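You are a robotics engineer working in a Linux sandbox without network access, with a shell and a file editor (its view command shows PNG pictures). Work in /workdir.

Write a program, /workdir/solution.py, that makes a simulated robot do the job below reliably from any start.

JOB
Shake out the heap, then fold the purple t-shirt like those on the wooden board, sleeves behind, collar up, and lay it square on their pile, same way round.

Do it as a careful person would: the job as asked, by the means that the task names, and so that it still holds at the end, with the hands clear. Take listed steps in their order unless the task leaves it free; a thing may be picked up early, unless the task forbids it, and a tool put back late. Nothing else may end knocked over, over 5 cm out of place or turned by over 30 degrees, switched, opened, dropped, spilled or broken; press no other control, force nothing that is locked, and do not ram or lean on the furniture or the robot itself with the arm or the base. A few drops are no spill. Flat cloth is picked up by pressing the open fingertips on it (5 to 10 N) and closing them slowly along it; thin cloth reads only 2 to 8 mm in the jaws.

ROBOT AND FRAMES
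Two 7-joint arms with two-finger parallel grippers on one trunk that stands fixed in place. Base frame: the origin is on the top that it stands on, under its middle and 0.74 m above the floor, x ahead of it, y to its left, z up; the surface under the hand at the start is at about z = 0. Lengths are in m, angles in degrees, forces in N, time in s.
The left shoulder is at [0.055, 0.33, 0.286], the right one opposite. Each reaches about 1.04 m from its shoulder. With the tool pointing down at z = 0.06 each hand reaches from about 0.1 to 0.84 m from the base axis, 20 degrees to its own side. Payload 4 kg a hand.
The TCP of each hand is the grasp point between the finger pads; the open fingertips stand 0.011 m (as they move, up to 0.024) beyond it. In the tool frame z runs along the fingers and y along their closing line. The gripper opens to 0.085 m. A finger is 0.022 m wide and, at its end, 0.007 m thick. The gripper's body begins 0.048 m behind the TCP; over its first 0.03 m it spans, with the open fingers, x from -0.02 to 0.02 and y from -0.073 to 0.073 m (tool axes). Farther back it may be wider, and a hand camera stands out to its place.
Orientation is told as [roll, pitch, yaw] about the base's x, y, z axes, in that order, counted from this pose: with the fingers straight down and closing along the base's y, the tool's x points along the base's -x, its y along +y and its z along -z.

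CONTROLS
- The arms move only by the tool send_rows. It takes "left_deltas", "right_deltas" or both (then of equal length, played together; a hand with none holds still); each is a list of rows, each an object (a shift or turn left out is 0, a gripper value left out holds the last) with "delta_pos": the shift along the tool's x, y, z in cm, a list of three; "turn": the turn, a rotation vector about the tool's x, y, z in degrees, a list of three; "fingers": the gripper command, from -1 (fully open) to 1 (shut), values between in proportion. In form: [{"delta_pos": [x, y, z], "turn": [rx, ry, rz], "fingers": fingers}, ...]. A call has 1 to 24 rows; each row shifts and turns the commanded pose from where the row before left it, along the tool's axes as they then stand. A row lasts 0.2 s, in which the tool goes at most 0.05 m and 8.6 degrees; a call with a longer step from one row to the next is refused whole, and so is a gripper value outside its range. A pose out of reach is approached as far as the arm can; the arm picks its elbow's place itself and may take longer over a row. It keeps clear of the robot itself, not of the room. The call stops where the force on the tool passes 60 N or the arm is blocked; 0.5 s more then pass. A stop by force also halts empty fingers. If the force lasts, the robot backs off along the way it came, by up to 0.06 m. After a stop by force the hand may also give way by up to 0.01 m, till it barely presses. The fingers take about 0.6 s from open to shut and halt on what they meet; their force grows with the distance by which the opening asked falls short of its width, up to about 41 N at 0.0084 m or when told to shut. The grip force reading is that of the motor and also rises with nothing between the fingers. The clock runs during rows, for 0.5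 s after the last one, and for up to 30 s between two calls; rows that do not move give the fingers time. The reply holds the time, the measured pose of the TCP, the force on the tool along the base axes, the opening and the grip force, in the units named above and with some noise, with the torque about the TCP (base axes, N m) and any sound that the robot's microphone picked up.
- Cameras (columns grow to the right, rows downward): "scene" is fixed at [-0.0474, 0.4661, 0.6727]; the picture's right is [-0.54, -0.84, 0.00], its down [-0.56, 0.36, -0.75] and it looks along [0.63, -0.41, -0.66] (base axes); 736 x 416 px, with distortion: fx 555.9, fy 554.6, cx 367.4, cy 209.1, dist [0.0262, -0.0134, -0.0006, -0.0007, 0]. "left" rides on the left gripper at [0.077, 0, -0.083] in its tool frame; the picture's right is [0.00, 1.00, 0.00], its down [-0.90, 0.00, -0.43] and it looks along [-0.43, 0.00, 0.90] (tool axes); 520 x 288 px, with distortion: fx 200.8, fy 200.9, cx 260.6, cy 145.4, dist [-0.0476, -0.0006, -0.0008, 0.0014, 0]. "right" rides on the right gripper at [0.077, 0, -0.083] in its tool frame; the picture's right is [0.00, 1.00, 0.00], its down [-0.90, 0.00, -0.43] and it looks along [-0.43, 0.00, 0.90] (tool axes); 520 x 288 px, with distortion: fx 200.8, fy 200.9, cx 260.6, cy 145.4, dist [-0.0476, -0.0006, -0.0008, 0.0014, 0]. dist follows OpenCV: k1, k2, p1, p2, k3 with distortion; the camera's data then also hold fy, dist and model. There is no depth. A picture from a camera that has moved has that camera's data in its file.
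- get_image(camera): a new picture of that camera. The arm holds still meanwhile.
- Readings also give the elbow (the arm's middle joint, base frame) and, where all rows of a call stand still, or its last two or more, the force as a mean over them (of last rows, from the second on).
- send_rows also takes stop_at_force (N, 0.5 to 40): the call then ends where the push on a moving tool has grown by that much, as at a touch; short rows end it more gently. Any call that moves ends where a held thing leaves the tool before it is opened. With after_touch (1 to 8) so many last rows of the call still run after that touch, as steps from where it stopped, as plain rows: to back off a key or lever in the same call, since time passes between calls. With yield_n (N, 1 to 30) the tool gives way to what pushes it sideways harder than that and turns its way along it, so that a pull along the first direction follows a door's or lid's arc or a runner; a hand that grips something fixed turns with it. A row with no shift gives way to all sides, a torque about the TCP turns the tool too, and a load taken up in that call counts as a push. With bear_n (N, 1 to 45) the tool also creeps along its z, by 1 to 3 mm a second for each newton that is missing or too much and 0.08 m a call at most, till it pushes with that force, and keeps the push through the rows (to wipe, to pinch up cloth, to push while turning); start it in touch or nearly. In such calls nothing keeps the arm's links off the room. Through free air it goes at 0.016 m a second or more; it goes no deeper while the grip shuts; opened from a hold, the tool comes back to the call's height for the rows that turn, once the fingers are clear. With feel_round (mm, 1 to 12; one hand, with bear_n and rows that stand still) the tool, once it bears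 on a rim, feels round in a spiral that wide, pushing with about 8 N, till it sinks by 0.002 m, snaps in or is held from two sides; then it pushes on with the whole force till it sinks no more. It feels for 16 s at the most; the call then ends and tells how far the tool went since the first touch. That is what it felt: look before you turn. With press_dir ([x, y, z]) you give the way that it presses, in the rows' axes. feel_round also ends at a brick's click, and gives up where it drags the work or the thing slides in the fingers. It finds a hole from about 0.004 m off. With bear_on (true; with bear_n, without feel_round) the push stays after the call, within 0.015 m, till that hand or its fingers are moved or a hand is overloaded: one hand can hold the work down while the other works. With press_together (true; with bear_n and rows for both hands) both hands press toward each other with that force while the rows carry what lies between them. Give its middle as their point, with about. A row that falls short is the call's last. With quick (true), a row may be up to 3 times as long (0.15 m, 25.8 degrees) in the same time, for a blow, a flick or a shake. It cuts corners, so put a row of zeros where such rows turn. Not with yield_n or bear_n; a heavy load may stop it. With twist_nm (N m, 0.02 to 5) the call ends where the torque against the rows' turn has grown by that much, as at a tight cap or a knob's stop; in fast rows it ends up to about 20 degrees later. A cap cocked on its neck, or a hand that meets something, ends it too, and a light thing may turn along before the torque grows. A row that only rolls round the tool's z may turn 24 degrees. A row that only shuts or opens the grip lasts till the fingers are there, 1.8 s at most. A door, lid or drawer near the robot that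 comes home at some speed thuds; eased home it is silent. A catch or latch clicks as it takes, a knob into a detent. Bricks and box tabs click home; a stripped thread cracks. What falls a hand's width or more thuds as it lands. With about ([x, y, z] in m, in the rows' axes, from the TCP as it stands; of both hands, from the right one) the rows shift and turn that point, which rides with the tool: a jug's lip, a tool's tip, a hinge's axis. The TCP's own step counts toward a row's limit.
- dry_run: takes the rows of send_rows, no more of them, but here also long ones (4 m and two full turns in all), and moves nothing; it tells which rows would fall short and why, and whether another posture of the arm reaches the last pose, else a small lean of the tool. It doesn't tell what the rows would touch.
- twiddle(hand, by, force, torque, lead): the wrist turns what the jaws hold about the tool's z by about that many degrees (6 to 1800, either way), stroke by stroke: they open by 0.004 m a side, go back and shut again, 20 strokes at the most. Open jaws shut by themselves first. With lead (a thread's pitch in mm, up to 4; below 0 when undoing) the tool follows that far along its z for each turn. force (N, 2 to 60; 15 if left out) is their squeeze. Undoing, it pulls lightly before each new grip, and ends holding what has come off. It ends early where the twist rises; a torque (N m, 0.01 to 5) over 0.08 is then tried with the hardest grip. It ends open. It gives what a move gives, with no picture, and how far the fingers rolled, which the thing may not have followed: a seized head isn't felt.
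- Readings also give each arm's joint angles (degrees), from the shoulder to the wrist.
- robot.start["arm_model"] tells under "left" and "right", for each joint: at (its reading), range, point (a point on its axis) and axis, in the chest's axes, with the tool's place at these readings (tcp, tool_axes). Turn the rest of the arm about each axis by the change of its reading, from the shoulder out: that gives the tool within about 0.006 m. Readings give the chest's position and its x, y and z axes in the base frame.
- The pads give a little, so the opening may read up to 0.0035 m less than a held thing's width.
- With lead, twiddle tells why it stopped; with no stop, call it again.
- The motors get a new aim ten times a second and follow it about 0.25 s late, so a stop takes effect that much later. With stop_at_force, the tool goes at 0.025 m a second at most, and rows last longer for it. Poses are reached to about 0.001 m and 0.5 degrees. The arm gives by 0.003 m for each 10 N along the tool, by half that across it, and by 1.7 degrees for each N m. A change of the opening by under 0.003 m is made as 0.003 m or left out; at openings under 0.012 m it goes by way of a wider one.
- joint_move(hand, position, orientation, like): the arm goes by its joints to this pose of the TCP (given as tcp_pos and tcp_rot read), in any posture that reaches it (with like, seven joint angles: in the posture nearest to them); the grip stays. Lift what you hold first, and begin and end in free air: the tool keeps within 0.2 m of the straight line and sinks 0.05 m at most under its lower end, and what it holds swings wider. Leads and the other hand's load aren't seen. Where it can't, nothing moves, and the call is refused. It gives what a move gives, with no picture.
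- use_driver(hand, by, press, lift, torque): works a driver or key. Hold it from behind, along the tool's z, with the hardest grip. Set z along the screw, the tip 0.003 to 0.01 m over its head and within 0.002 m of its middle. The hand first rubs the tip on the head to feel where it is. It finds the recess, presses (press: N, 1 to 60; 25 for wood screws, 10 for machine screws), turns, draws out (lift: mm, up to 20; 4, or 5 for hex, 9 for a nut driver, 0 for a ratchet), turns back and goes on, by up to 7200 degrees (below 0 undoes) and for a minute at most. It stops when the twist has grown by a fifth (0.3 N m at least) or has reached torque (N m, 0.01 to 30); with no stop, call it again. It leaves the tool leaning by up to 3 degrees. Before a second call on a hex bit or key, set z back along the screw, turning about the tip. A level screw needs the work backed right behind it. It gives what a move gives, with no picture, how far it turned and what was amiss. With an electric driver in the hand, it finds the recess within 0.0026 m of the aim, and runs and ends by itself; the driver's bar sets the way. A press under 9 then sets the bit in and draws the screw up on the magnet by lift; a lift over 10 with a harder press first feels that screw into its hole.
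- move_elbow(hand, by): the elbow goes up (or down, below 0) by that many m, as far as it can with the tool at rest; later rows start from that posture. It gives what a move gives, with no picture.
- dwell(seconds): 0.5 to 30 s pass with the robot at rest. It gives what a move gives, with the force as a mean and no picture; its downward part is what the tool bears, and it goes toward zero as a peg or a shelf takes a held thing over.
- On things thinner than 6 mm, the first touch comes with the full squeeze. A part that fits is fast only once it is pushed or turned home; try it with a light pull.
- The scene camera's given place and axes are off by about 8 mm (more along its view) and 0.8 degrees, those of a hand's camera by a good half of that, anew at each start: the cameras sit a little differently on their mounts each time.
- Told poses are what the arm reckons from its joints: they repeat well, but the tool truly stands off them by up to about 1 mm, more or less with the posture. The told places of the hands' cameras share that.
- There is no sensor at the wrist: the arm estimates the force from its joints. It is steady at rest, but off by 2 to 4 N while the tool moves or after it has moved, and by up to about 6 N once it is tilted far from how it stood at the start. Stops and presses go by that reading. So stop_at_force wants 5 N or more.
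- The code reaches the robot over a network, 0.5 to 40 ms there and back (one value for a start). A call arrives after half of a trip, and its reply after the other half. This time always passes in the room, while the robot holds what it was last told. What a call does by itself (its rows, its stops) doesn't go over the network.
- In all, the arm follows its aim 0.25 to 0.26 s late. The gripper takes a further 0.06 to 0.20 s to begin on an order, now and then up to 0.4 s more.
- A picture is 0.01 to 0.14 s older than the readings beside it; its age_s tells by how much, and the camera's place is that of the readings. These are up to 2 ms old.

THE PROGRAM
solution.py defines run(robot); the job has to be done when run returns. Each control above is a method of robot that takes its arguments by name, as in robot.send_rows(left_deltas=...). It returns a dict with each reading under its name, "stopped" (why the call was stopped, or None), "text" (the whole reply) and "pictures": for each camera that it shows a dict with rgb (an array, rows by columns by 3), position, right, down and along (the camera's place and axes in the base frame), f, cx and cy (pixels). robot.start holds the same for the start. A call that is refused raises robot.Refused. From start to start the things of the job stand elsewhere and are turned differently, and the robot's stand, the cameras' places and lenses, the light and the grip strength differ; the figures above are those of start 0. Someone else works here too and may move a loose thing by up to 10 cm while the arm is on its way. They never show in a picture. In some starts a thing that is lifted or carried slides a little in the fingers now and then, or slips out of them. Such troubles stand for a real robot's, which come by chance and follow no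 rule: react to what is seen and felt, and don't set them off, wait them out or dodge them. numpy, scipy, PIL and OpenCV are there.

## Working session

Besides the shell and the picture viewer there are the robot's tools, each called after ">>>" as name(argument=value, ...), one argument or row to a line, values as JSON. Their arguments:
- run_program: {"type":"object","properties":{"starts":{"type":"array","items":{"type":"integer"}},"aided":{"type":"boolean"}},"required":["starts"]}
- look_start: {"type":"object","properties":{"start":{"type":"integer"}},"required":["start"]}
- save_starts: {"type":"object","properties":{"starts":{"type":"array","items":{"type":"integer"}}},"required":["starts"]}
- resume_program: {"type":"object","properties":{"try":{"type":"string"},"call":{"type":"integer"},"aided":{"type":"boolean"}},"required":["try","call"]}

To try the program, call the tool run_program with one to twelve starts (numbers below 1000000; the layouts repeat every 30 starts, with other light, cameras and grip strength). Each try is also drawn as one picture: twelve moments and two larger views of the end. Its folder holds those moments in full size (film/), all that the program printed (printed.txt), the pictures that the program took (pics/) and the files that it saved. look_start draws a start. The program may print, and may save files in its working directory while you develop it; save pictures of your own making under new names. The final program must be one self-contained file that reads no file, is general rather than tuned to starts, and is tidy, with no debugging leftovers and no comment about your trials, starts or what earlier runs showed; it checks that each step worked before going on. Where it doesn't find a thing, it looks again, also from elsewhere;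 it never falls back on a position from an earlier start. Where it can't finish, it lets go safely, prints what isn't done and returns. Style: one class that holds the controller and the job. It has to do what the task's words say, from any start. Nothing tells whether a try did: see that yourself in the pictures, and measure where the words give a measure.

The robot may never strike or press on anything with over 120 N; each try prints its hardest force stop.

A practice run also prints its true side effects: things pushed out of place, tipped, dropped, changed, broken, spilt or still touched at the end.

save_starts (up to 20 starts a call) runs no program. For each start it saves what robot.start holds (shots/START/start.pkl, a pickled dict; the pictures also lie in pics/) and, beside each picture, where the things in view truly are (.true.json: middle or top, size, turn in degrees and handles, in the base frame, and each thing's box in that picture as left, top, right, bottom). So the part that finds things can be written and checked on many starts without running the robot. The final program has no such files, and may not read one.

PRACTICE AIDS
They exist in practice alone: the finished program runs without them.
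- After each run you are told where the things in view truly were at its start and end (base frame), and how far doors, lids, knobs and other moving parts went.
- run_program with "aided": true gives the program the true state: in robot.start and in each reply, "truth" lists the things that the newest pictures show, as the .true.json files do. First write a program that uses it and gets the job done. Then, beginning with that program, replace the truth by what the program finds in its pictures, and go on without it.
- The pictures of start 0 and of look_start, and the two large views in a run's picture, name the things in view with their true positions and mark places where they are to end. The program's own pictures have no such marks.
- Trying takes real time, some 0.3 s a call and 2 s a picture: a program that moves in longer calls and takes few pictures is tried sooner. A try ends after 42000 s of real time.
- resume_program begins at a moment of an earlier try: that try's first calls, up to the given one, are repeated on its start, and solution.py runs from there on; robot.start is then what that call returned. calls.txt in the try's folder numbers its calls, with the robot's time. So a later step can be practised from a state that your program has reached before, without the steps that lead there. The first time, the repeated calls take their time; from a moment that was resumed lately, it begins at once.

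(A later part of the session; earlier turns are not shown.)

```bash
cd /workdir && cat src/00_head.py src/20_move.py
```

```text
"""Shake out a t-shirt, fold it and lay it on the pile, with two arms that stand in a corner.

Places are in the table's frame: the base frame turned so that x points at the right wall and y at
the left wall. Lengths are in m, angles in degrees. A hand's pose is the place of its shut fingertips
and the rotation matrix of the tool.
"""
from collections import namedtuple
from contextlib import suppress

import cv2
import numpy as np
from scipy import linalg, ndimage
from scipy.spatial import KDTree
from scipy.spatial.transform import Rotation

HANDS = ("left", "right")
OTHER = {"left": "right", "right": "left"}
X, Y, UP = np.eye(3)
TOOL_AT_REST = np.diag([-1.0, 1.0, -1.0])
ROW_TIME, MAX_ROWS, FULL_OPENING, TIP = 0.2, 24, 0.085, 0.024
CAMERA_PLACE = np.array([0.077, 0.0, -0.083 - TIP])
CAMERA_ALONG, CAMERA_UP = np.array([-0.43, 0.0, 0.90]), np.array([0.90, 0.0, 0.43])
# Balls (place in the tool frame, radius) that cover the fingers, the gripper and its cameras.
HAND_BALLS = np.array([
    [0, 0, -0.005, 0.018], [0, 0.04, -0.055, 0.026], [0, -0.04, -0.055, 0.026],
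    [0, 0, -0.105, 0.042], [0.077, 0, -0.088, 0.024], [0.06, 0.025, -0.155, 0.026],
    [0.06, -0.025, -0.155, 0.026], [0, 0, -0.17, 0.04], [0, 0, -0.24, 0.04]])
# Capsules (two ends, radius) that cover the robot's camera mast.
MAST = np.array([[0, 0, 0, 0, 0, 0.06, 0.05], [0.03, 0.03, 0.1, -0.06, -0.06, 0.1, 0.035],
                 [0, 0, 0.1, -0.118, -0.118, 0.73, 0.025], [-0.118, -0.118, 0.73, -0.118, -0.118, 0.865, 0.025],
                 [-0.11, -0.052, 0.845, -0.066, -0.096, 0.85, 0.045]])
SHELF_DEPTH, SHELF_HEIGHT, PINBOARD_DEPTH = 0.20, 0.865, 0.015
MARGIN, FREE_KNOTS, JOINT_SPEED = 0.03, 12, 55.0
# Nearer than this to the ends of its joints' ranges, an arm swings its elbow by itself.
JOINT_ROOM = np.array([26, 16, 26, 16, 26, 16, 28])
CELL = 0.002
THINNEST, THICKEST, PILE_TOP = 0.0008, 0.02, 0.047
# The folded shirt's size; the open shirt's length, and how far below the collar its print is.
FOLDED_LENGTH, FOLDED_WIDTH, SHIRT_LENGTH, PRINT_DEPTH = 0.371, 0.284, 0.65, 0.255
# The last fold's way over the pile: the offset from its end (toward the collar, to the left, up),
# the turn and the slope of the held edge, and the two tolerances.
PILE_LAY = [((0, -0.04, 0.475), -4, 0, 0.008, 60), ((0, -0.145, 0.37), -7, 0, 0.003, 55),
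            ((0, -0.27, 0.245), -7, 0, 0.002, 55), ((0, -0.16, 0.18), -3, 0, 0.002, 45),
            ((0, -0.06, 0.1), 0, 0, 0.002, 30), ((0, 0, 0.02), 0, 0, 0.0015, 20)]
ROUNDS = 14
# For the hands that look: the camera's place, and the azimuth of the picture's top.
WHOLE_VIEW = {"left": (np.array([0.15, 0.32, 0.55]), -5), "right": (np.array([0.3, 0.08, 0.55]), 95)}
END_VIEW, HEM_VIEW = {"left": (np.array([0.14, 0.29, 0.45]), -5)}, {"left": (np.array([0.13, 0.15, 0.5]), 43)}
# The corners of the table's working space (up to the walls) and of its side with the pile.
WORK_SIDE, PILE_SIDE = ((-0.3, -0.2), (0.9, 0.9)), ((-0.45, -0.95), (0.35, -0.03))

# Where a hand's shut fingertips are to go and how the tool is to stand, with the tolerances of the
# place, of the closing line's azimuth (spin) and slope (tilt), and of the fingers' direction (lean).
# hang is the length of the cloth below the hand; the way to a free goal is the planner's choice.
# beyond is how far an edge that both hands hold straight reaches past this one.
Goal = namedtuple("Goal", "p R shift spin tilt lean hang free beyond",
                  defaults=(0.001, 2.0, 1.0, 2.0, 0.0, False, 0.0))
# A thing seen from above: the places of its cells, its outline (anticlockwise, a point each CELL),
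# which points of the outline are in plain sight, and the cells of paler colours within it.
Shape = namedtuple("Shape", "cells line plain marks")
# A folded shirt: its middle, the way to its collar, its length and its width.
Packet = namedtuple("Packet", "middle up length width")


class Setback(Exception):
    """A step did not work; the job goes on from what is seen next."""


class Miss(Setback):
    """A step did not begin; nothing has changed, so it can be tried again."""


def unit(v):
    v = np.asarray(v, float)
    return v / np.maximum(np.linalg.norm(v, axis=-1, keepdims=True), 1e-12)


def toward(azimuth, elevation=0.0):
    a, e = np.radians([azimuth, elevation])
    return np.array([np.cos(a) * np.cos(e), np.sin(a) * np.cos(e), np.sin(e)])


def azimuth(v):
    return float(np.degrees(np.arctan2(v[1], v[0])))


def at(p, z):
    """The place over p at the height z."""
    return np.array([p[0], p[1], z], float)


def turn(vector):
    """The rotation matrices of rotation vectors in degrees."""
    v = np.asarray(vector, float)
    return Rotation.from_rotvec(v.reshape(-1, 3), degrees=True).as_matrix().reshape(v.shape + (3,))


def turn_of(R):
    """The rotation vectors in degrees of rotation matrices."""
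    w = np.stack([R[..., 2, 1] - R[..., 1, 2], R[..., 0, 2] - R[..., 2, 0],
                  R[..., 1, 0] - R[..., 0, 1]], -1) / 2
    cosine = (R[..., 0, 0] + R[..., 1, 1] + R[..., 2, 2] - 1) / 2
    return unit(w) * np.degrees(np.arctan2(np.linalg.norm(w, axis=-1), cosine))[..., None]


def frame(z, x):
    """The rotation with this z axis and its x axis as near to x as may be."""
    z = unit(z)
    x = unit(x - z * np.dot(x, z))
    return np.stack([x, np.cross(z, x), z], 1)


def down(camera_side, lean=0.0, lean_to=0.0):
    """The tool pointing down, its camera toward an azimuth, the fingers leant toward another."""
    return turn(lean * toward(lean_to - 90)) @ frame(-UP, toward(camera_side))


def looking(place, target, picture_up):
    """The pose that sets a hand's camera at a place and aims it at a target."""
    place = np.asarray(place, float)
    R = frame(target - place, picture_up) @ frame(CAMERA_ALONG, CAMERA_UP).T
    return place - R @ CAMERA_PLACE, R


def tip_setback(opening):
    """How far the fingertips draw back along the tool as they open."""
    return 0.057 * (1 - np.sqrt(1 - ((opening / 2 - 0.0062) / 0.057) ** 2))


def below(values, limit):
    return np.maximum(limit - values, 0)


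def crowding(gaps, comfort):
    """The fault of gaps: slight below the comfortable width, grave below the margin."""
    return below(gaps, MARGIN) / 0.007 + below(gaps, comfort) / 0.08


def project(picture, points):
    """The pixels of points; those that the camera cannot see land far outside the picture."""
    d = np.asarray(points, float) - picture["position"]
    depth = d @ picture["along"]
    x, y = (d @ picture[k] / np.maximum(depth, 1e-3) for k in ("right", "down"))
    k1, k2, p1, p2, k3 = picture["dist"]
    r2 = x * x + y * y
    gain = 1 + r2 * (k1 + r2 * (k2 + r2 * k3))
    u = picture["f"] * (x * gain + 2 * p1 * x * y + p2 * (r2 + 2 * x * x)) + picture["cx"]
    v = picture["fy"] * (y * gain + p1 * (r2 + 2 * y * y) + 2 * p2 * x * y) + picture["cy"]
    widest = 1.6 * (picture["cx"] ** 2 + picture["cy"] ** 2) / picture["f"] ** 2
    return np.where(((depth < 0.01) | (r2 > widest))[..., None], -1e4, np.stack([u, v], -1))


def rays(picture, pixels):
    pixels = np.asarray(pixels, float)
    K = np.array([[picture["f"], 0, picture["cx"]], [0, picture["fy"], picture["cy"]], [0, 0, 1]])
    n = cv2.undistortPoints(pixels.reshape(-1, 1, 2), K, np.array(picture["dist"], float))
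    n = n.reshape(pixels.shape)
    return unit(n[..., :1] * picture["right"] + n[..., 1:] * picture["down"] + picture["along"])


def on_level(picture, pixels, z):
    """Where the rays of pixels meet the level plane at the height z."""
    d = rays(picture, pixels)
    return picture["position"] + d * ((z - picture["position"][2]) / d[..., 2])[..., None]


def sample(picture, values, points):
    """Per-pixel values as seen at a 2D array of points; NaN outside the picture."""
    uv = project(picture, points).astype(np.float32)
    return cv2.remap(values.astype(np.float32), uv[..., 0], uv[..., 1], cv2.INTER_LINEAR,
                     borderValue=(np.nan,) * 4)


def purple(picture):
    r, g, b = cv2.split(cv2.GaussianBlur(picture["rgb"].astype(np.float32), (0, 0), 0.8) + 4)
    return (b > 1.13 * g) & (b > 0.93 * r) & (r > 0.98 * g) & (b > 22)


def pink(picture):
    r, g, b = cv2.split(cv2.GaussianBlur(picture["rgb"].astype(np.float32), (0, 0), 0.8) + 4)
    return (r > 1.2 * g) & (b > 0.88 * g) & (b < 0.97 * r) & (g > 60)


def resampled(line, step):
    arc = np.r_[0, np.cumsum(np.linalg.norm(np.diff(line, axis=0), axis=1))]
    return np.stack([np.interp(np.arange(0, arc[-1], step), arc, column) for column in line.T], 1)


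def subdivided(path, parts):
    """A path without its first point, each of its steps cut in parts."""
    return np.linspace(path[:-1], path[1:], parts + 1, axis=1)[:, 1:].reshape(-1, path.shape[1])


def later(tracks, count):
    """Tracks without their first knots."""
    return [{key: values[count:] for key, values in track.items()} for track in tracks]


def disc(radius):
    return cv2.getStructuringElement(cv2.MORPH_ELLIPSE, (2 * int(radius / CELL) + 1,) * 2)


def left_of(v):
    return np.cross(UP, v)


    # ---------------------------------------------------------------- motion

    def joints(self, hand):
        return np.array(self.reading[hand + "_joint angles"], float)

    def pose(self, hand):
        R = Rotation.from_euler("xyz", self.reading[hand + "_tcp_rot"], degrees=True).as_matrix()
        R = self.to_table @ R @ TOOL_AT_REST
        return self.to_table @ self.reading[hand + "_tcp_pos"] + TIP * R[:, 2], R

    def holds(self, hand, least=THINNEST):
        return least < self.reading[hand + "_grip_width"] < THICKEST

    def send(self, rows, openings=None, **options):
        """Send one pose a row for each hand, with openings (one, or one a row). True if all ran."""
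        for first in range(0, len(next(iter(rows.values()))), MAX_ROWS):
            deltas = {}
            for hand, poses in rows.items():
                deltas[hand + "_deltas"] = chunk = []
                for i, (p, R) in list(enumerate(poses))[first:first + MAX_ROWS]:
                    p0, R0 = self.aim[hand]
                    shift = p - p0 - TIP * (R - R0)[:, 2]
                    chunk.append({"delta_pos": (100 * R0.T @ shift).tolist(),
                                  "turn": turn_of(R0.T @ R).tolist()})
                    if openings and hand in openings:
                        opening = np.broadcast_to(openings[hand], len(poses))[i]
                        chunk[-1]["fingers"] = float(np.clip(1 - 2 * opening / FULL_OPENING, -1, 1))
                    self.aim[hand] = p, R
            try:
                self.reading = self.robot.send_rows(**deltas, **options)
            except self.robot.Refused as refusal:
                self.reading = {**self.reading, "stopped": str(refusal)}
            if self.reading["stopped"] or "out of reach" in self.reading["text"]:
                self.aim.update({hand: self.pose(hand) for hand in rows})
                return False
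        return True

    def check(self, all_ran):
        if not all_ran:
            raise Setback("a move was cut short: %s" % (self.reading["stopped"] or "out of reach"))
        if not all(self.holds(hand) for hand in self.holders):
            raise Setback("the shirt has slipped")

    def move(self, poses, speed=0.22, spin=40.0, ease=0.0, least=0.0, openings=None):
        """Take hands through poses in step; ease is the time to get up to speed, least each leg's."""
        knots = {h: [self.aim[h]] + list(path) for h, path in poses.items()}
        legs = {h: [(b[0] - a[0], turn_of(b[1] @ a[1].T)) for a, b in zip(path, path[1:])]
                for h, path in knots.items()}
        lasts = np.max([[max(np.linalg.norm(d) / speed, np.linalg.norm(w) / spin, 1e-4)
                         for d, w in path] for path in legs.values()], 0)
        lasts = np.maximum(lasts, least)
        times = np.r_[0, np.cumsum(lasts)]
        pace = np.convolve(np.ones(int(np.ceil(times[-1] / ROW_TIME))),
                           np.ones(1 + int(round(ease / ROW_TIME))))
        rows = {h: [] for h in poses}
        for time in np.cumsum(pace) / pace.sum() * times[-1]:
            k = min(np.searchsorted(times, time) - 1, len(lasts) - 1)
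            share = (time - times[k]) / lasts[k]
            for h in poses:
                (p, R), (d, w) = knots[h][k], legs[h][k]
                rows[h].append((p + d * share, turn(w * share) @ R))
        self.check(self.send(rows, openings, **({"quick": True} if speed > 0.225 or spin > 42 else {})))

    def play(self, stages=None, speed=0.35, spin=80.0, ease=0.2, openings=None):
        """Run the next stages of the route (or all), mending it where the arms have strayed."""
        Q, tracks, counts = self.route
        left = sum(counts[:stages])
        while left:
            now = np.hstack([self.joints(hand) for hand in HANDS])
            if self.rehearse(Q, tracks) > 0.9:
                Q, _, flaw = self.refine(Q, tracks, 3.0)
                if flaw > 1.15:
                    raise (Setback if self.holders else Miss)("the arms have strayed from their way")
            dense = np.vstack([now, subdivided(np.vstack([now, Q[:left]]), 2)])
            poses = {hand: self.forward(hand, q)[:2] for hand, q in zip(HANDS, np.hsplit(dense, 2))}
            lasts = [np.abs(np.diff(dense, axis=0)).max(1) / JOINT_SPEED]
            for P, R in poses.values():
                lasts += [np.linalg.norm(np.diff(P, axis=0), axis=1) / speed,
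                          np.linalg.norm(turn_of(R[1:] @ R[:-1].transpose(0, 2, 1)), axis=1) / spin]
            lasts = np.max(lasts, 0)
            calls = np.ceil(lasts.sum() / (MAX_ROWS * ROW_TIME - ease - 0.7))
            count = np.abs(lasts.cumsum()[1::2] - lasts.sum() / calls).argmin() + 1
            self.move({hand: list(zip(P, R))[1:2 * count + 1] for hand, (P, R) in poses.items()},
                      speed, spin, ease, lasts[:2 * count], openings)
            Q, tracks, left = Q[count:], later(tracks, count), left - count
        self.route = Q, tracks, counts[stages:]

    def skip(self):
        """Strike the next stage off the route, and give the posture at its end."""
        Q, tracks, (count, *counts) = self.route
        self.route = Q[count:], later(tracks, count), counts
        return Q[count - 1]

    def shake(self, times):
        """Run the next stage of the route quickly to and fro, and at last to its end."""
        now = np.hstack([self.joints(hand) for hand in HANDS])
        path = now + (self.skip() - now) * np.array([0.5, 1, 0.5, 0] * times + [0.4, 0.8, 1])[:, None]
        self.check(self.send({hand: list(zip(*self.forward(hand, q)[:2]))
                              for hand, q in zip(HANDS, np.hsplit(path, 2))}, quick=True))

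    def go(self, *stages, flips=(), **options):
        self.plan(stages, flips)
        self.play(**options)

    def keep(self, hand):
        """The goal of a hand that holds cloth about where it is."""
        return Goal(*self.aim[hand], 0.02, 30, 30, 30, self.aim[hand][0][2])

    def feel(self, hand, opening):
        """Lower the open fingertips till they touch, and give the place under the cloth there."""
        p, R = self.aim[hand]
        self.send({hand: [(at(p, z), R) for z in np.linspace(p[2], -0.005, 9)[1:]]}, stop_at_force=7)
        return self.pose(hand)[0] - R[:, 2] * tip_setback(opening) - 0.004 * UP

    def pinch(self, places, opening):
        """Press the open fingertips of hands down on places, and shut them slowly along the cloth."""
        widths = opening * np.array([1, 1, 1, 1, 1, 0.75, 0.5, 0.25, 0, 0, 0])
        rises = np.r_[0.018, 0.01, np.zeros(9)]
        poses = {}
        for hand, place in places.items():
            R = self.aim[hand][1]
            R = frame(np.cross(R[:, 0], at(R[:, 1], 0)), np.cross(at(R[:, 1], 0), R[:, 2]))
            lowest = place + (0.001 + 0.009 * abs(R[2, 0])) * UP
            poses[hand] = [(lowest + rise * UP + R[:, 2] * tip_setback(w), R @ turn(0.7 * (i % 2) * UP))
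                           for i, (rise, w) in enumerate(zip(rises, np.r_[opening, widths[:-1]]))]
        self.send(poses, {hand: widths for hand in places})

    def let_go(self, hands, opening=0.03):
        self.holders -= set(hands)
        self.send({hand: [(self.aim[hand][0] + 2e-4 * (i % 2) * UP, self.aim[hand][1]) for i in range(3)]
                   for hand in hands}, {hand: opening for hand in hands})

    def draw_back(self, hands, way=0 * UP):
        """Let go, slide the fingers out from under the cloth and lift them."""
        self.let_go(hands, 0.025)
        with suppress(Setback):
            self.move({hand: [(self.aim[hand][0] + way + rise * UP, self.aim[hand][1])
                              for rise in (0.005, 0.07)] for hand in hands}, 0.15)
```

```bash
cd /workdir && cat src/10_plan.py
```

```text
class ShirtFolder:
    """The controller of both arms and the job."""

    def __init__(self, robot):
        self.robot = robot
        self.reading = robot.start
        self.random = np.random.default_rng(0)
        self.to_table = np.eye(3)
        self.mount_errors = {hand: self.mount_error(hand) for hand in HANDS}
        self.free = {hand: self.free_pixels(hand) for hand in HANDS}
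        self.to_table, self.walls = self.find_corner()
        self.arms = {hand: self.arm_model(hand) for hand in HANDS}
        self.aim = {hand: self.pose(hand) for hand in HANDS}
        self.floor = 0.17
        self.route = None
        self.holders = set()
        self.sleeve_side = None
        self.leeway = 1.0

    # ---------------------------------------------------------------- kinematics

    def arm_model(self, hand):
        start = self.robot.start
        model = start["arm_model"][hand]
        axes = np.array(start["chest axes"]) @ self.to_table.T
        origin = self.to_table @ start["chest position"]
        axis = unit(model["axis"] @ axes)
        tool = np.array(model["tool_axes"]) @ axes
        return dict(at=np.array(model["at"]), range=np.array(model["range"]), axis=axis,
                    cross=np.array([np.cross(np.eye(3), a) for a in axis]),
                    point=model["point"] @ axes + origin, tool=frame(tool[2], tool[0]),
                    tip=model["tcp"] @ axes + origin + TIP * tool[2])

    def forward(self, hand, q):
        """For n postures: the fingertips, the tool's axes, the joints' points and the Jacobian."""
        arm, n = self.arms[hand], len(q)
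        angle = np.radians(q - arm["at"])[:, :, None, None]
        K = arm["cross"]
        turns = np.eye(3) + np.sin(angle) * K + (1 - np.cos(angle)) * (K @ K)
        R, shift = np.tile(np.eye(3), (n, 1, 1)), np.zeros((n, 3))
        points, axes = np.empty((2, n, 7, 3))
        for i in range(7):
            points[:, i], axes[:, i] = R @ arm["point"][i] + shift, R @ arm["axis"][i]
            R = R @ turns[:, i]
            shift = points[:, i] - R @ arm["point"][i]
        tip = R @ arm["tip"] + shift
        return tip, R @ arm["tool"], points, np.dstack([np.cross(axes, tip[:, None] - points), axes])

    def follow(self, hand, q, p, R, turning, steps):
        """Postures near q that come close to poses; turning weighs the rotation against the place."""
        limits = self.arms[hand]["range"]
        weight = np.repeat([1.0, turning], 3)
        for _ in range(steps):
            tip, tool, _, J = self.forward(hand, q)
            error = np.hstack([p - tip, np.radians(turn_of(R @ tool.transpose(0, 2, 1)))]) * weight
            J = J * weight
            gram = J.transpose(0, 2, 1) @ J + 2e-4 * np.eye(6)
            dq = np.degrees(J @ np.linalg.solve(gram, error[..., None]))[..., 0]
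            q = q + dq * np.minimum(1, 30 / (np.abs(dq).max(1, keepdims=True) + 1e-9))
            q = np.clip(q, limits[:, 0] + 3, limits[:, 1] - 3)
        return q

    @staticmethod
    def ball_gaps(a, b):
        """The gap from each ball (place, radius) of a to the nearest one of b, in n scenes."""
        square = ((a[..., :3] ** 2).sum(-1)[:, :, None] + (b[..., :3] ** 2).sum(-1)[:, None]
                  - 2 * a[..., :3] @ b[..., :3].transpose(0, 2, 1))
        return (np.sqrt(np.abs(square)) - b[:, None, :, 3]).min(2) - a[..., 3]

    @staticmethod
    def post_gaps(balls):
        """The gaps of balls to the camera mast between the arms."""
        start, run = MAST[:, :3], MAST[:, 3:6] - MAST[:, :3]
        offset = balls[:, :, None, :3] - start
        share = np.clip((offset * run).sum(-1) / (run * run).sum(-1), 0, 1)
        gaps = np.linalg.norm(offset - share[..., None] * run, axis=-1) - MAST[:, 6]
        return gaps.min(2) - balls[..., 3]

    def arm_terms(self, hand, q, track):
        """For n postures and their goals: weighted faults, the flaw (over 1: unfit), the balls that
        cover the arm, and the joint motion that only swings the elbow."""
        tip, tool, points, J = self.forward(hand, q)
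        shoulder, elbow, wrist = points[:, 1], points[:, 3], points[:, 5]
        centres = [shoulder * [1, 1, k] for k in (0.2, 0.45, 0.72)]
        centres += [shoulder + (elbow - shoulder) * k for k in (0, 0.2, 0.4, 0.6, 0.8)]
        centres += [elbow + J[:, 3, 3:] * k for k in (-0.02, 0.02)]
        centres += [elbow + (wrist - elbow) * k for k in (0.25, 0.5, 0.75, 1)]
        gripper = tip[:, None] + (HAND_BALLS[:, :3] - TIP * UP) @ tool.transpose(0, 2, 1)
        radii = np.r_[[0.05] * 3, 0.06, [0.05] * 4, [0.06] * 2, [0.045] * 4, HAND_BALLS[:, 3]]
        balls = np.dstack([np.hstack([np.stack(centres, 1), gripper]), np.tile(radii, (len(q), 1))])
        x, y, z, r = np.moveaxis(balls[:, 4:], 2, 0)
        shelf = np.hypot(below(x, self.walls[0] - SHELF_DEPTH), below(z, SHELF_HEIGHT))
        pinboard = PINBOARD_DEPTH * np.clip(z / 0.1 - 1, 0, 1)
        gaps = np.hstack([np.minimum(shelf, self.walls[0] - x - pinboard) - r, self.walls[1] - y - r,
                          self.post_gaps(balls[:, 4:]), np.delete(z - r, 10, 1) + 0.015,
                          self.ball_gaps(balls[:, 13:], balls[:, :7]) - 0.01])
        limits = self.arms[hand]["range"]
        ends = np.minimum(q - limits[:, 0], limits[:, 1] - q)
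        swing = np.stack([(-1) ** i * np.linalg.det(np.delete(J, i, 1)) for i in range(7)], 1)
        sines, cosines = np.sin(np.radians(q)), np.cos(np.radians(q))
        faults = np.hstack([
            (tip - track["p"]) * track["p_weight"],
            ((tool - track["R"])[:, :, 1:] * track["R_weight"]).reshape(-1, 6),
            crowding(gaps, 0.07), below(ends, JOINT_ROOM) / 3 + below(ends, 40) / 25,
            q[:, 2:3] / 75 + (q[:, 2:3] / 105) ** 5, q[:, 4:5] / 75, below(q[:, 5:6], 25) / 30,
            below(z - r, track["floor"] - 0.04) / 0.01,
            below(-tool[:, 2, 2:], -0.1) * (track["hang"] > 0) / 0.08,
            below(np.hypot(sines[:, [1, 5, 1]], np.c_[cosines[:, [2, 4]], sines[:, 5]]), 0.65) / 0.06,
            below(q[:, 3:4], 38) / 4])
        flaw = np.maximum(np.abs(faults[:, :9]).max(1) / 3.5,
                          below(np.minimum(gaps.min(1), ends.min(1) / 500), MARGIN) / (MARGIN - 0.006))
        return faults, flaw, balls, unit(swing)

    def pair_terms(self, left, right, tracks):
        """Weighted faults of the arms' balls against each other and the cloth, and the flaw."""
        gaps = self.ball_gaps(left[:, 4:], right[:, 4:])
        columns = np.hstack([self.ball_gaps(left[:, 8:], right[:, :4]),
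                             self.ball_gaps(right[:, 8:], left[:, :4])])
        gaps = np.hstack([gaps, columns])
        hangs, beyond = ([track[key] for track in tracks] for key in ("hang", "beyond"))
        a = np.where(hangs[0] > 0, left[:, 14, :3], right[:, 14, :3])
        b = np.where(hangs[1] > 0, right[:, 14, :3], a)
        edge, hang = unit(b - a), np.maximum(*hangs)
        a, b = a - edge * beyond[0], b + edge * beyond[1]
        cloth = np.stack([a + (b - a) * across - UP * (0.1 + below(0.1, hang) * depth)
                          for across in (0, 0.25, 0.5, 0.75, 1) for depth in (0.05, 0.35, 0.7, 1)], 1)
        cloth = np.dstack([cloth[..., :2], np.maximum(cloth[..., 2], 0), cloth[..., 0] * 0 + 0.04])
        brush = np.minimum(self.ball_gaps(cloth, np.hstack([left[:, :14], right[:, :14]])),
                           self.post_gaps(cloth))
        stretch = (np.linalg.norm(left[:, 14, :3] - right[:, 14, :3], axis=1, keepdims=True)
                   - np.linalg.norm(tracks[0]["p"] - tracks[1]["p"], axis=1, keepdims=True))
        square = np.stack([UP / 0.05 + 0 * edge] + [unit(arm[:, i, :3] - arm[:, j, :3]) / 0.2
                          for arm in (left, right) for i, j in ((15, 16), (14, 17))], 1)
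        faults = np.hstack([crowding(gaps - 0.01, 0.11), below(brush, 0.02) * (hang > 0) / 0.015,
                            np.maximum(stretch / 0.002, -stretch / 0.015) * (np.minimum(*hangs) > 0),
                            (square @ edge[..., None])[..., 0] * (beyond[0] > 0)])
        return faults, below(gaps.min(1), MARGIN) / (MARGIN - 0.006)

    # ---------------------------------------------------------------- planning

    def tracks(self, stages):
        """Each hand's goals spread over knots, and the number of knots in each stage.

        A hand without a goal in a stage goes where it must to make room for the other; a hand that
        holds cloth takes the nearer of the two rolls that give its goal's closing line.
        """
        lasts = {hand: Goal(*self.aim[hand], None) for hand in HANDS}
        knots, counts = {hand: [] for hand in HANDS}, []
        for stage in stages:
            count = max(FREE_KNOTS if goal.free else int(np.linalg.norm(goal.p - lasts[h].p) / 0.045) + 1
                        for h, goal in stage.items())
            counts.append(count)
            for hand in HANDS:
                last, goal = lasts[hand], stage.get(hand)
                if goal is None:
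                    goal = last._replace(shift=1e3, spin=1e6, tilt=1e6, lean=1e6, hang=0.0, free=True, beyond=0.0)
                if goal.hang and goal.R[:, 0] @ last.R[:, 0] < 0:
                    goal = goal._replace(R=goal.R * [-1, -1, 1])
                before = goal if last.shift is None or goal.free else last
                ends = [np.r_[np.ones(3) * g.shift, np.radians([g.spin, g.spin, g.tilt] + [g.lean] * 3)]
                        for g in (before, goal)]
                rotation = Rotation.from_matrix(goal.R @ last.R.T).as_rotvec(degrees=True)
                for share in np.arange(1, count + 1) / count:
                    between = goal.free and (share < 1 or hand not in stage)
                    weight = (not between) / (ends[0] + (ends[1] - ends[0]) * share)
                    height = self.aim[hand][0][2] + 0.04 * len(knots[hand])
                    knots[hand].append(dict(
                        p=last.p + (goal.p - last.p) * share, R=turn(rotation * share) @ last.R,
                        p_weight=weight[:3], R_weight=weight[3:].reshape(2, 3).T, hang=[goal.hang],
                        beyond=[goal.beyond],
                        floor=[min(self.floor, height) * between], free=[goal.free],
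                        slack=[min(goal.spin, goal.lean, goal.tilt), goal.spin, goal.lean]))
                lasts[hand] = goal
        return [{key: np.array([knot[key] for knot in knots[hand]]) for key in knots[hand][0]}
                for hand in HANDS], counts

    def guesses(self, hand, track, counts, may_flip, n=48):
        """n rough joint paths along a track, and for each whether the tool is rolled half a turn."""
        rnd, q = self.random, np.tile(self.joints(hand), (n, 1))
        flip = np.where(may_flip & (rnd.random(n) < 0.5), -1, 1)
        roll = np.stack([flip, flip, np.ones(n)], 1)[:, None]
        noise = rnd.normal(0, 1, (n, 3)) * rnd.random((n, 1))
        path = []
        for end, count in zip(np.cumsum(counts), counts):
            tilt, spin, lean = np.minimum(track["slack"][end - 1], 50)
            offset = turn(noise * [(tilt + lean) / 2, (tilt + lean) / 2, spin])
            if not track["p_weight"][end - 1].any():
                path += [q] * count
            elif track["free"][end - 1, 0]:
                seeds = q + rnd.normal(0, 1, (n, 7)) * rnd.uniform(0, 70, (n, 1))
                seeds[::2, [2, 4]] *= 0.25
                goal = self.follow(hand, seeds, track["p"][end - 1],
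                                   offset @ track["R"][end - 1] * roll, 0.3, 16)
                bow = rnd.normal(0, 1, (n, 7)) * rnd.uniform(0, 20, (n, 1))
                path += [q + (goal - q) * s + bow * np.sin(np.pi * s)
                         for s in np.arange(1, count + 1) / count]
            else:
                for k in range(end - count, end):
                    q = self.follow(hand, q, track["p"][k], offset @ track["R"][k] * roll,
                                    0.3 / (1 + tilt / 8), 2)
                    path.append(q)
            q = path[-1]
        return np.stack(path, 1), roll

    def path_terms(self, Q, tracks):
        """For n paths (n, knots, 14): the faults and flaws at each knot, and the elbows' swings."""
        n, count = Q.shape[:2]
        tracks = [{k: np.concatenate([v] * n) for k, v in track.items()} for track in tracks]
        q = Q.reshape(-1, 2, 7)
        faults, flaws, balls, swings = zip(*[self.arm_terms(hand, q[:, i], tracks[i])
                                             for i, hand in enumerate(HANDS)])
        pair, flaw = self.pair_terms(*balls, tracks)
        return (np.hstack([*faults, pair]).reshape(n, count, -1),
                np.max([*flaws, flaw], 0).reshape(n, count), np.stack(swings, 1).reshape(n, count, 2, 7))

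    def refine(self, Q, tracks, slip=12.0):
        """Bend a path till it meets its goals, keeps clear, and needs no swing of the elbows.

        Rows only steer the tool, and the arm follows them with the least joint motion; so only a
        path without such swings is the one that the arm takes. Gives the path, its cost and flaw.
        """
        count, now = len(Q), np.hstack([self.joints(hand) for hand in HANDS])
        steps = np.eye(count) - np.eye(count, k=-1)
        smooth = steps.T @ steps / 14 ** 2 + np.diff(steps, axis=0).T @ np.diff(steps, axis=0) / 12 ** 2
        smooth = np.kron(smooth, np.diag(np.tile([1, 1, 1, 1, 0.8, 0.8, 0.5], 2)))
        nudges = np.vstack([np.zeros(14), 0.02 * np.eye(14)])[:, None]
        knot, arm = np.arange(count)[:, None], np.arange(2)

        def measure(Q, faults, swings, slip):
            step = (steps @ (Q - now)).reshape(count, 2, 7)
            mean = (swings + np.vstack([swings[:1], swings[:-1]])) / 2
            drift, offset = (mean * step).sum(2), (Q - now).ravel()
            cost = (faults ** 2).sum() + (drift ** 2).sum() / slip ** 2 + offset @ smooth @ offset
            return cost, step, mean, drift

        for _ in range(40):
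            slip = max(0.2, slip * 0.7)
            faults, _, swings = self.path_terms(Q + nudges, tracks)
            cost, step, mean, drift = measure(Q, faults[0], swings[0], slip)
            J = (faults[1:] - faults[0]).transpose(1, 0, 2) / 0.02
            bend = (swings[1:] - swings[0]) / 0.02
            D = np.zeros((count, 2, count, 2, 7))
            for lag, sign in ((1, -1), (0, 1)):
                there = np.maximum(knot[:, 0] - lag, 0)
                part = np.einsum("ajkai,kai->kaj", bend.reshape(2, 7, count, 2, 7)[:, :, there], step)
                D[knot, arm, there[:, None], arm] += part / 2 + sign * mean * (knot >= lag)[..., None]
            D = D.reshape(2 * count, -1) / slip
            H = smooth + D.T @ D + linalg.block_diag(*(J @ J.transpose(0, 2, 1)))
            g = (smooth @ (Q - now).ravel() + D.T @ drift.ravel() / slip
                 + (J @ faults[0][..., None]).ravel())
            bands = np.array([np.pad(np.diagonal(H, -k), (0, k)) for k in range(min(42, len(H)))])
            trials = []
            for damping in (0.002, 0.02, 0.2, 2, 20):
                damped = np.vstack([bands[0] + damping, bands[1:]])
                trials.append(Q - linalg.solveh_banded(damped, g, lower=True).reshape(Q.shape))
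            faults, flaws, swings = self.path_terms(np.array(trials), tracks)
            results = [measure(t, f, s, slip) for t, f, s in zip(trials, faults, swings)]
            best = int(np.argmin([result[0] for result in results]))
            Q, gain = trials[best], 1 - results[best][0] / cost
            if slip == 0.2 and gain < 0.012:
                break
        return Q, results[best][0], self.rehearse(Q, tracks)

    def rehearse(self, Q, tracks):
        """The worst flaw on the paths that the arms take if their tools follow Q."""
        taken = []
        for hand, path in zip(HANDS, np.hsplit(Q, 2)):
            q = self.joints(hand)[None]
            poses = self.forward(hand, subdivided(np.vstack([q, path]), 3))
            taken.append([q := self.follow(hand, q, p, R, 0.3, 2) for p, R in zip(*poses[:2])])
        taken = np.dstack(taken)[:, 0]
        tracks = [{key: np.repeat(values, 3, 0) for key, values in track.items()} for track in tracks]
        for track in tracks:
            for key in ("p_weight", "R_weight"):
                track[key][np.arange(len(taken)) % 3 < 2] = 0
        return max(self.path_terms(taken[None], tracks)[1][0, 2:].max(), np.abs(taken[2::3] - Q).max() / 12)

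    def plan(self, stages, flips=(), attempts=8):
        """Set the route: a joint path of both arms through stages (goals for one hand or both).

        The hands among flips may stand rolled by half a turn against their goals.
        """
        tracks, counts = self.tracks(stages)
        choices = []
        for hand, track in zip(HANDS, tracks):
            Q, roll = self.guesses(hand, track, counts, hand in flips)
            many = {k: np.concatenate([v] * len(Q)) for k, v in track.items()}
            many["R"] = (track["R"] * roll[:, None]).reshape(-1, 3, 3)
            faults, _, balls, _ = self.arm_terms(hand, Q.reshape(-1, 7), many)
            faults, balls = faults.reshape(len(Q), -1), balls.reshape(len(Q), len(Q[0]), -1, 4)
            moves = np.diff(Q, axis=1, prepend=np.tile(self.joints(hand), (len(Q), 1, 1)))
            cost = 4 * np.log1p(faults ** 2 / 4).sum(1) + (moves ** 2).sum((1, 2)) / 14 ** 2
            choices.append([(cost[i], Q[i], {**track, "R": track["R"] * roll[i]}, balls[i])
                            for i in np.argsort(cost)[:attempts]])
        pairs = [(a, b) for a in choices[0] for b in choices[1]]
        costs = [a[0] + b[0] + 4 * np.log1p(self.pair_terms(a[3], b[3], tracks)[0] ** 2 / 4).sum()
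                 for a, b in pairs]
        costs, results = np.reshape(costs, (attempts, attempts)), []
        while len(results) < attempts:
            i, j = np.unravel_index(costs.argmin(), costs.shape)
            a, b = choices[0][i], choices[1][j]
            Q, cost, flaw = self.refine(np.hstack([a[1], b[1]]), [a[2], b[2]])
            twisted = np.clip(np.abs(Q[-1, [2, 9]]).max() / 150, 0.6, 0.9)
            results.append((max(flaw, twisted), cost, Q, [a[2], b[2]]))
            costs[i] *= 2
            costs[:, j] *= 2
            flaw, cost, Q, tracks = min(results, key=lambda result: result[:2])
            if flaw < 0.6 + 0.04 * len(results):
                break
        if flaw > 1:
            raise Miss("there is no room for a move")
        self.route = Q, tracks, counts
```

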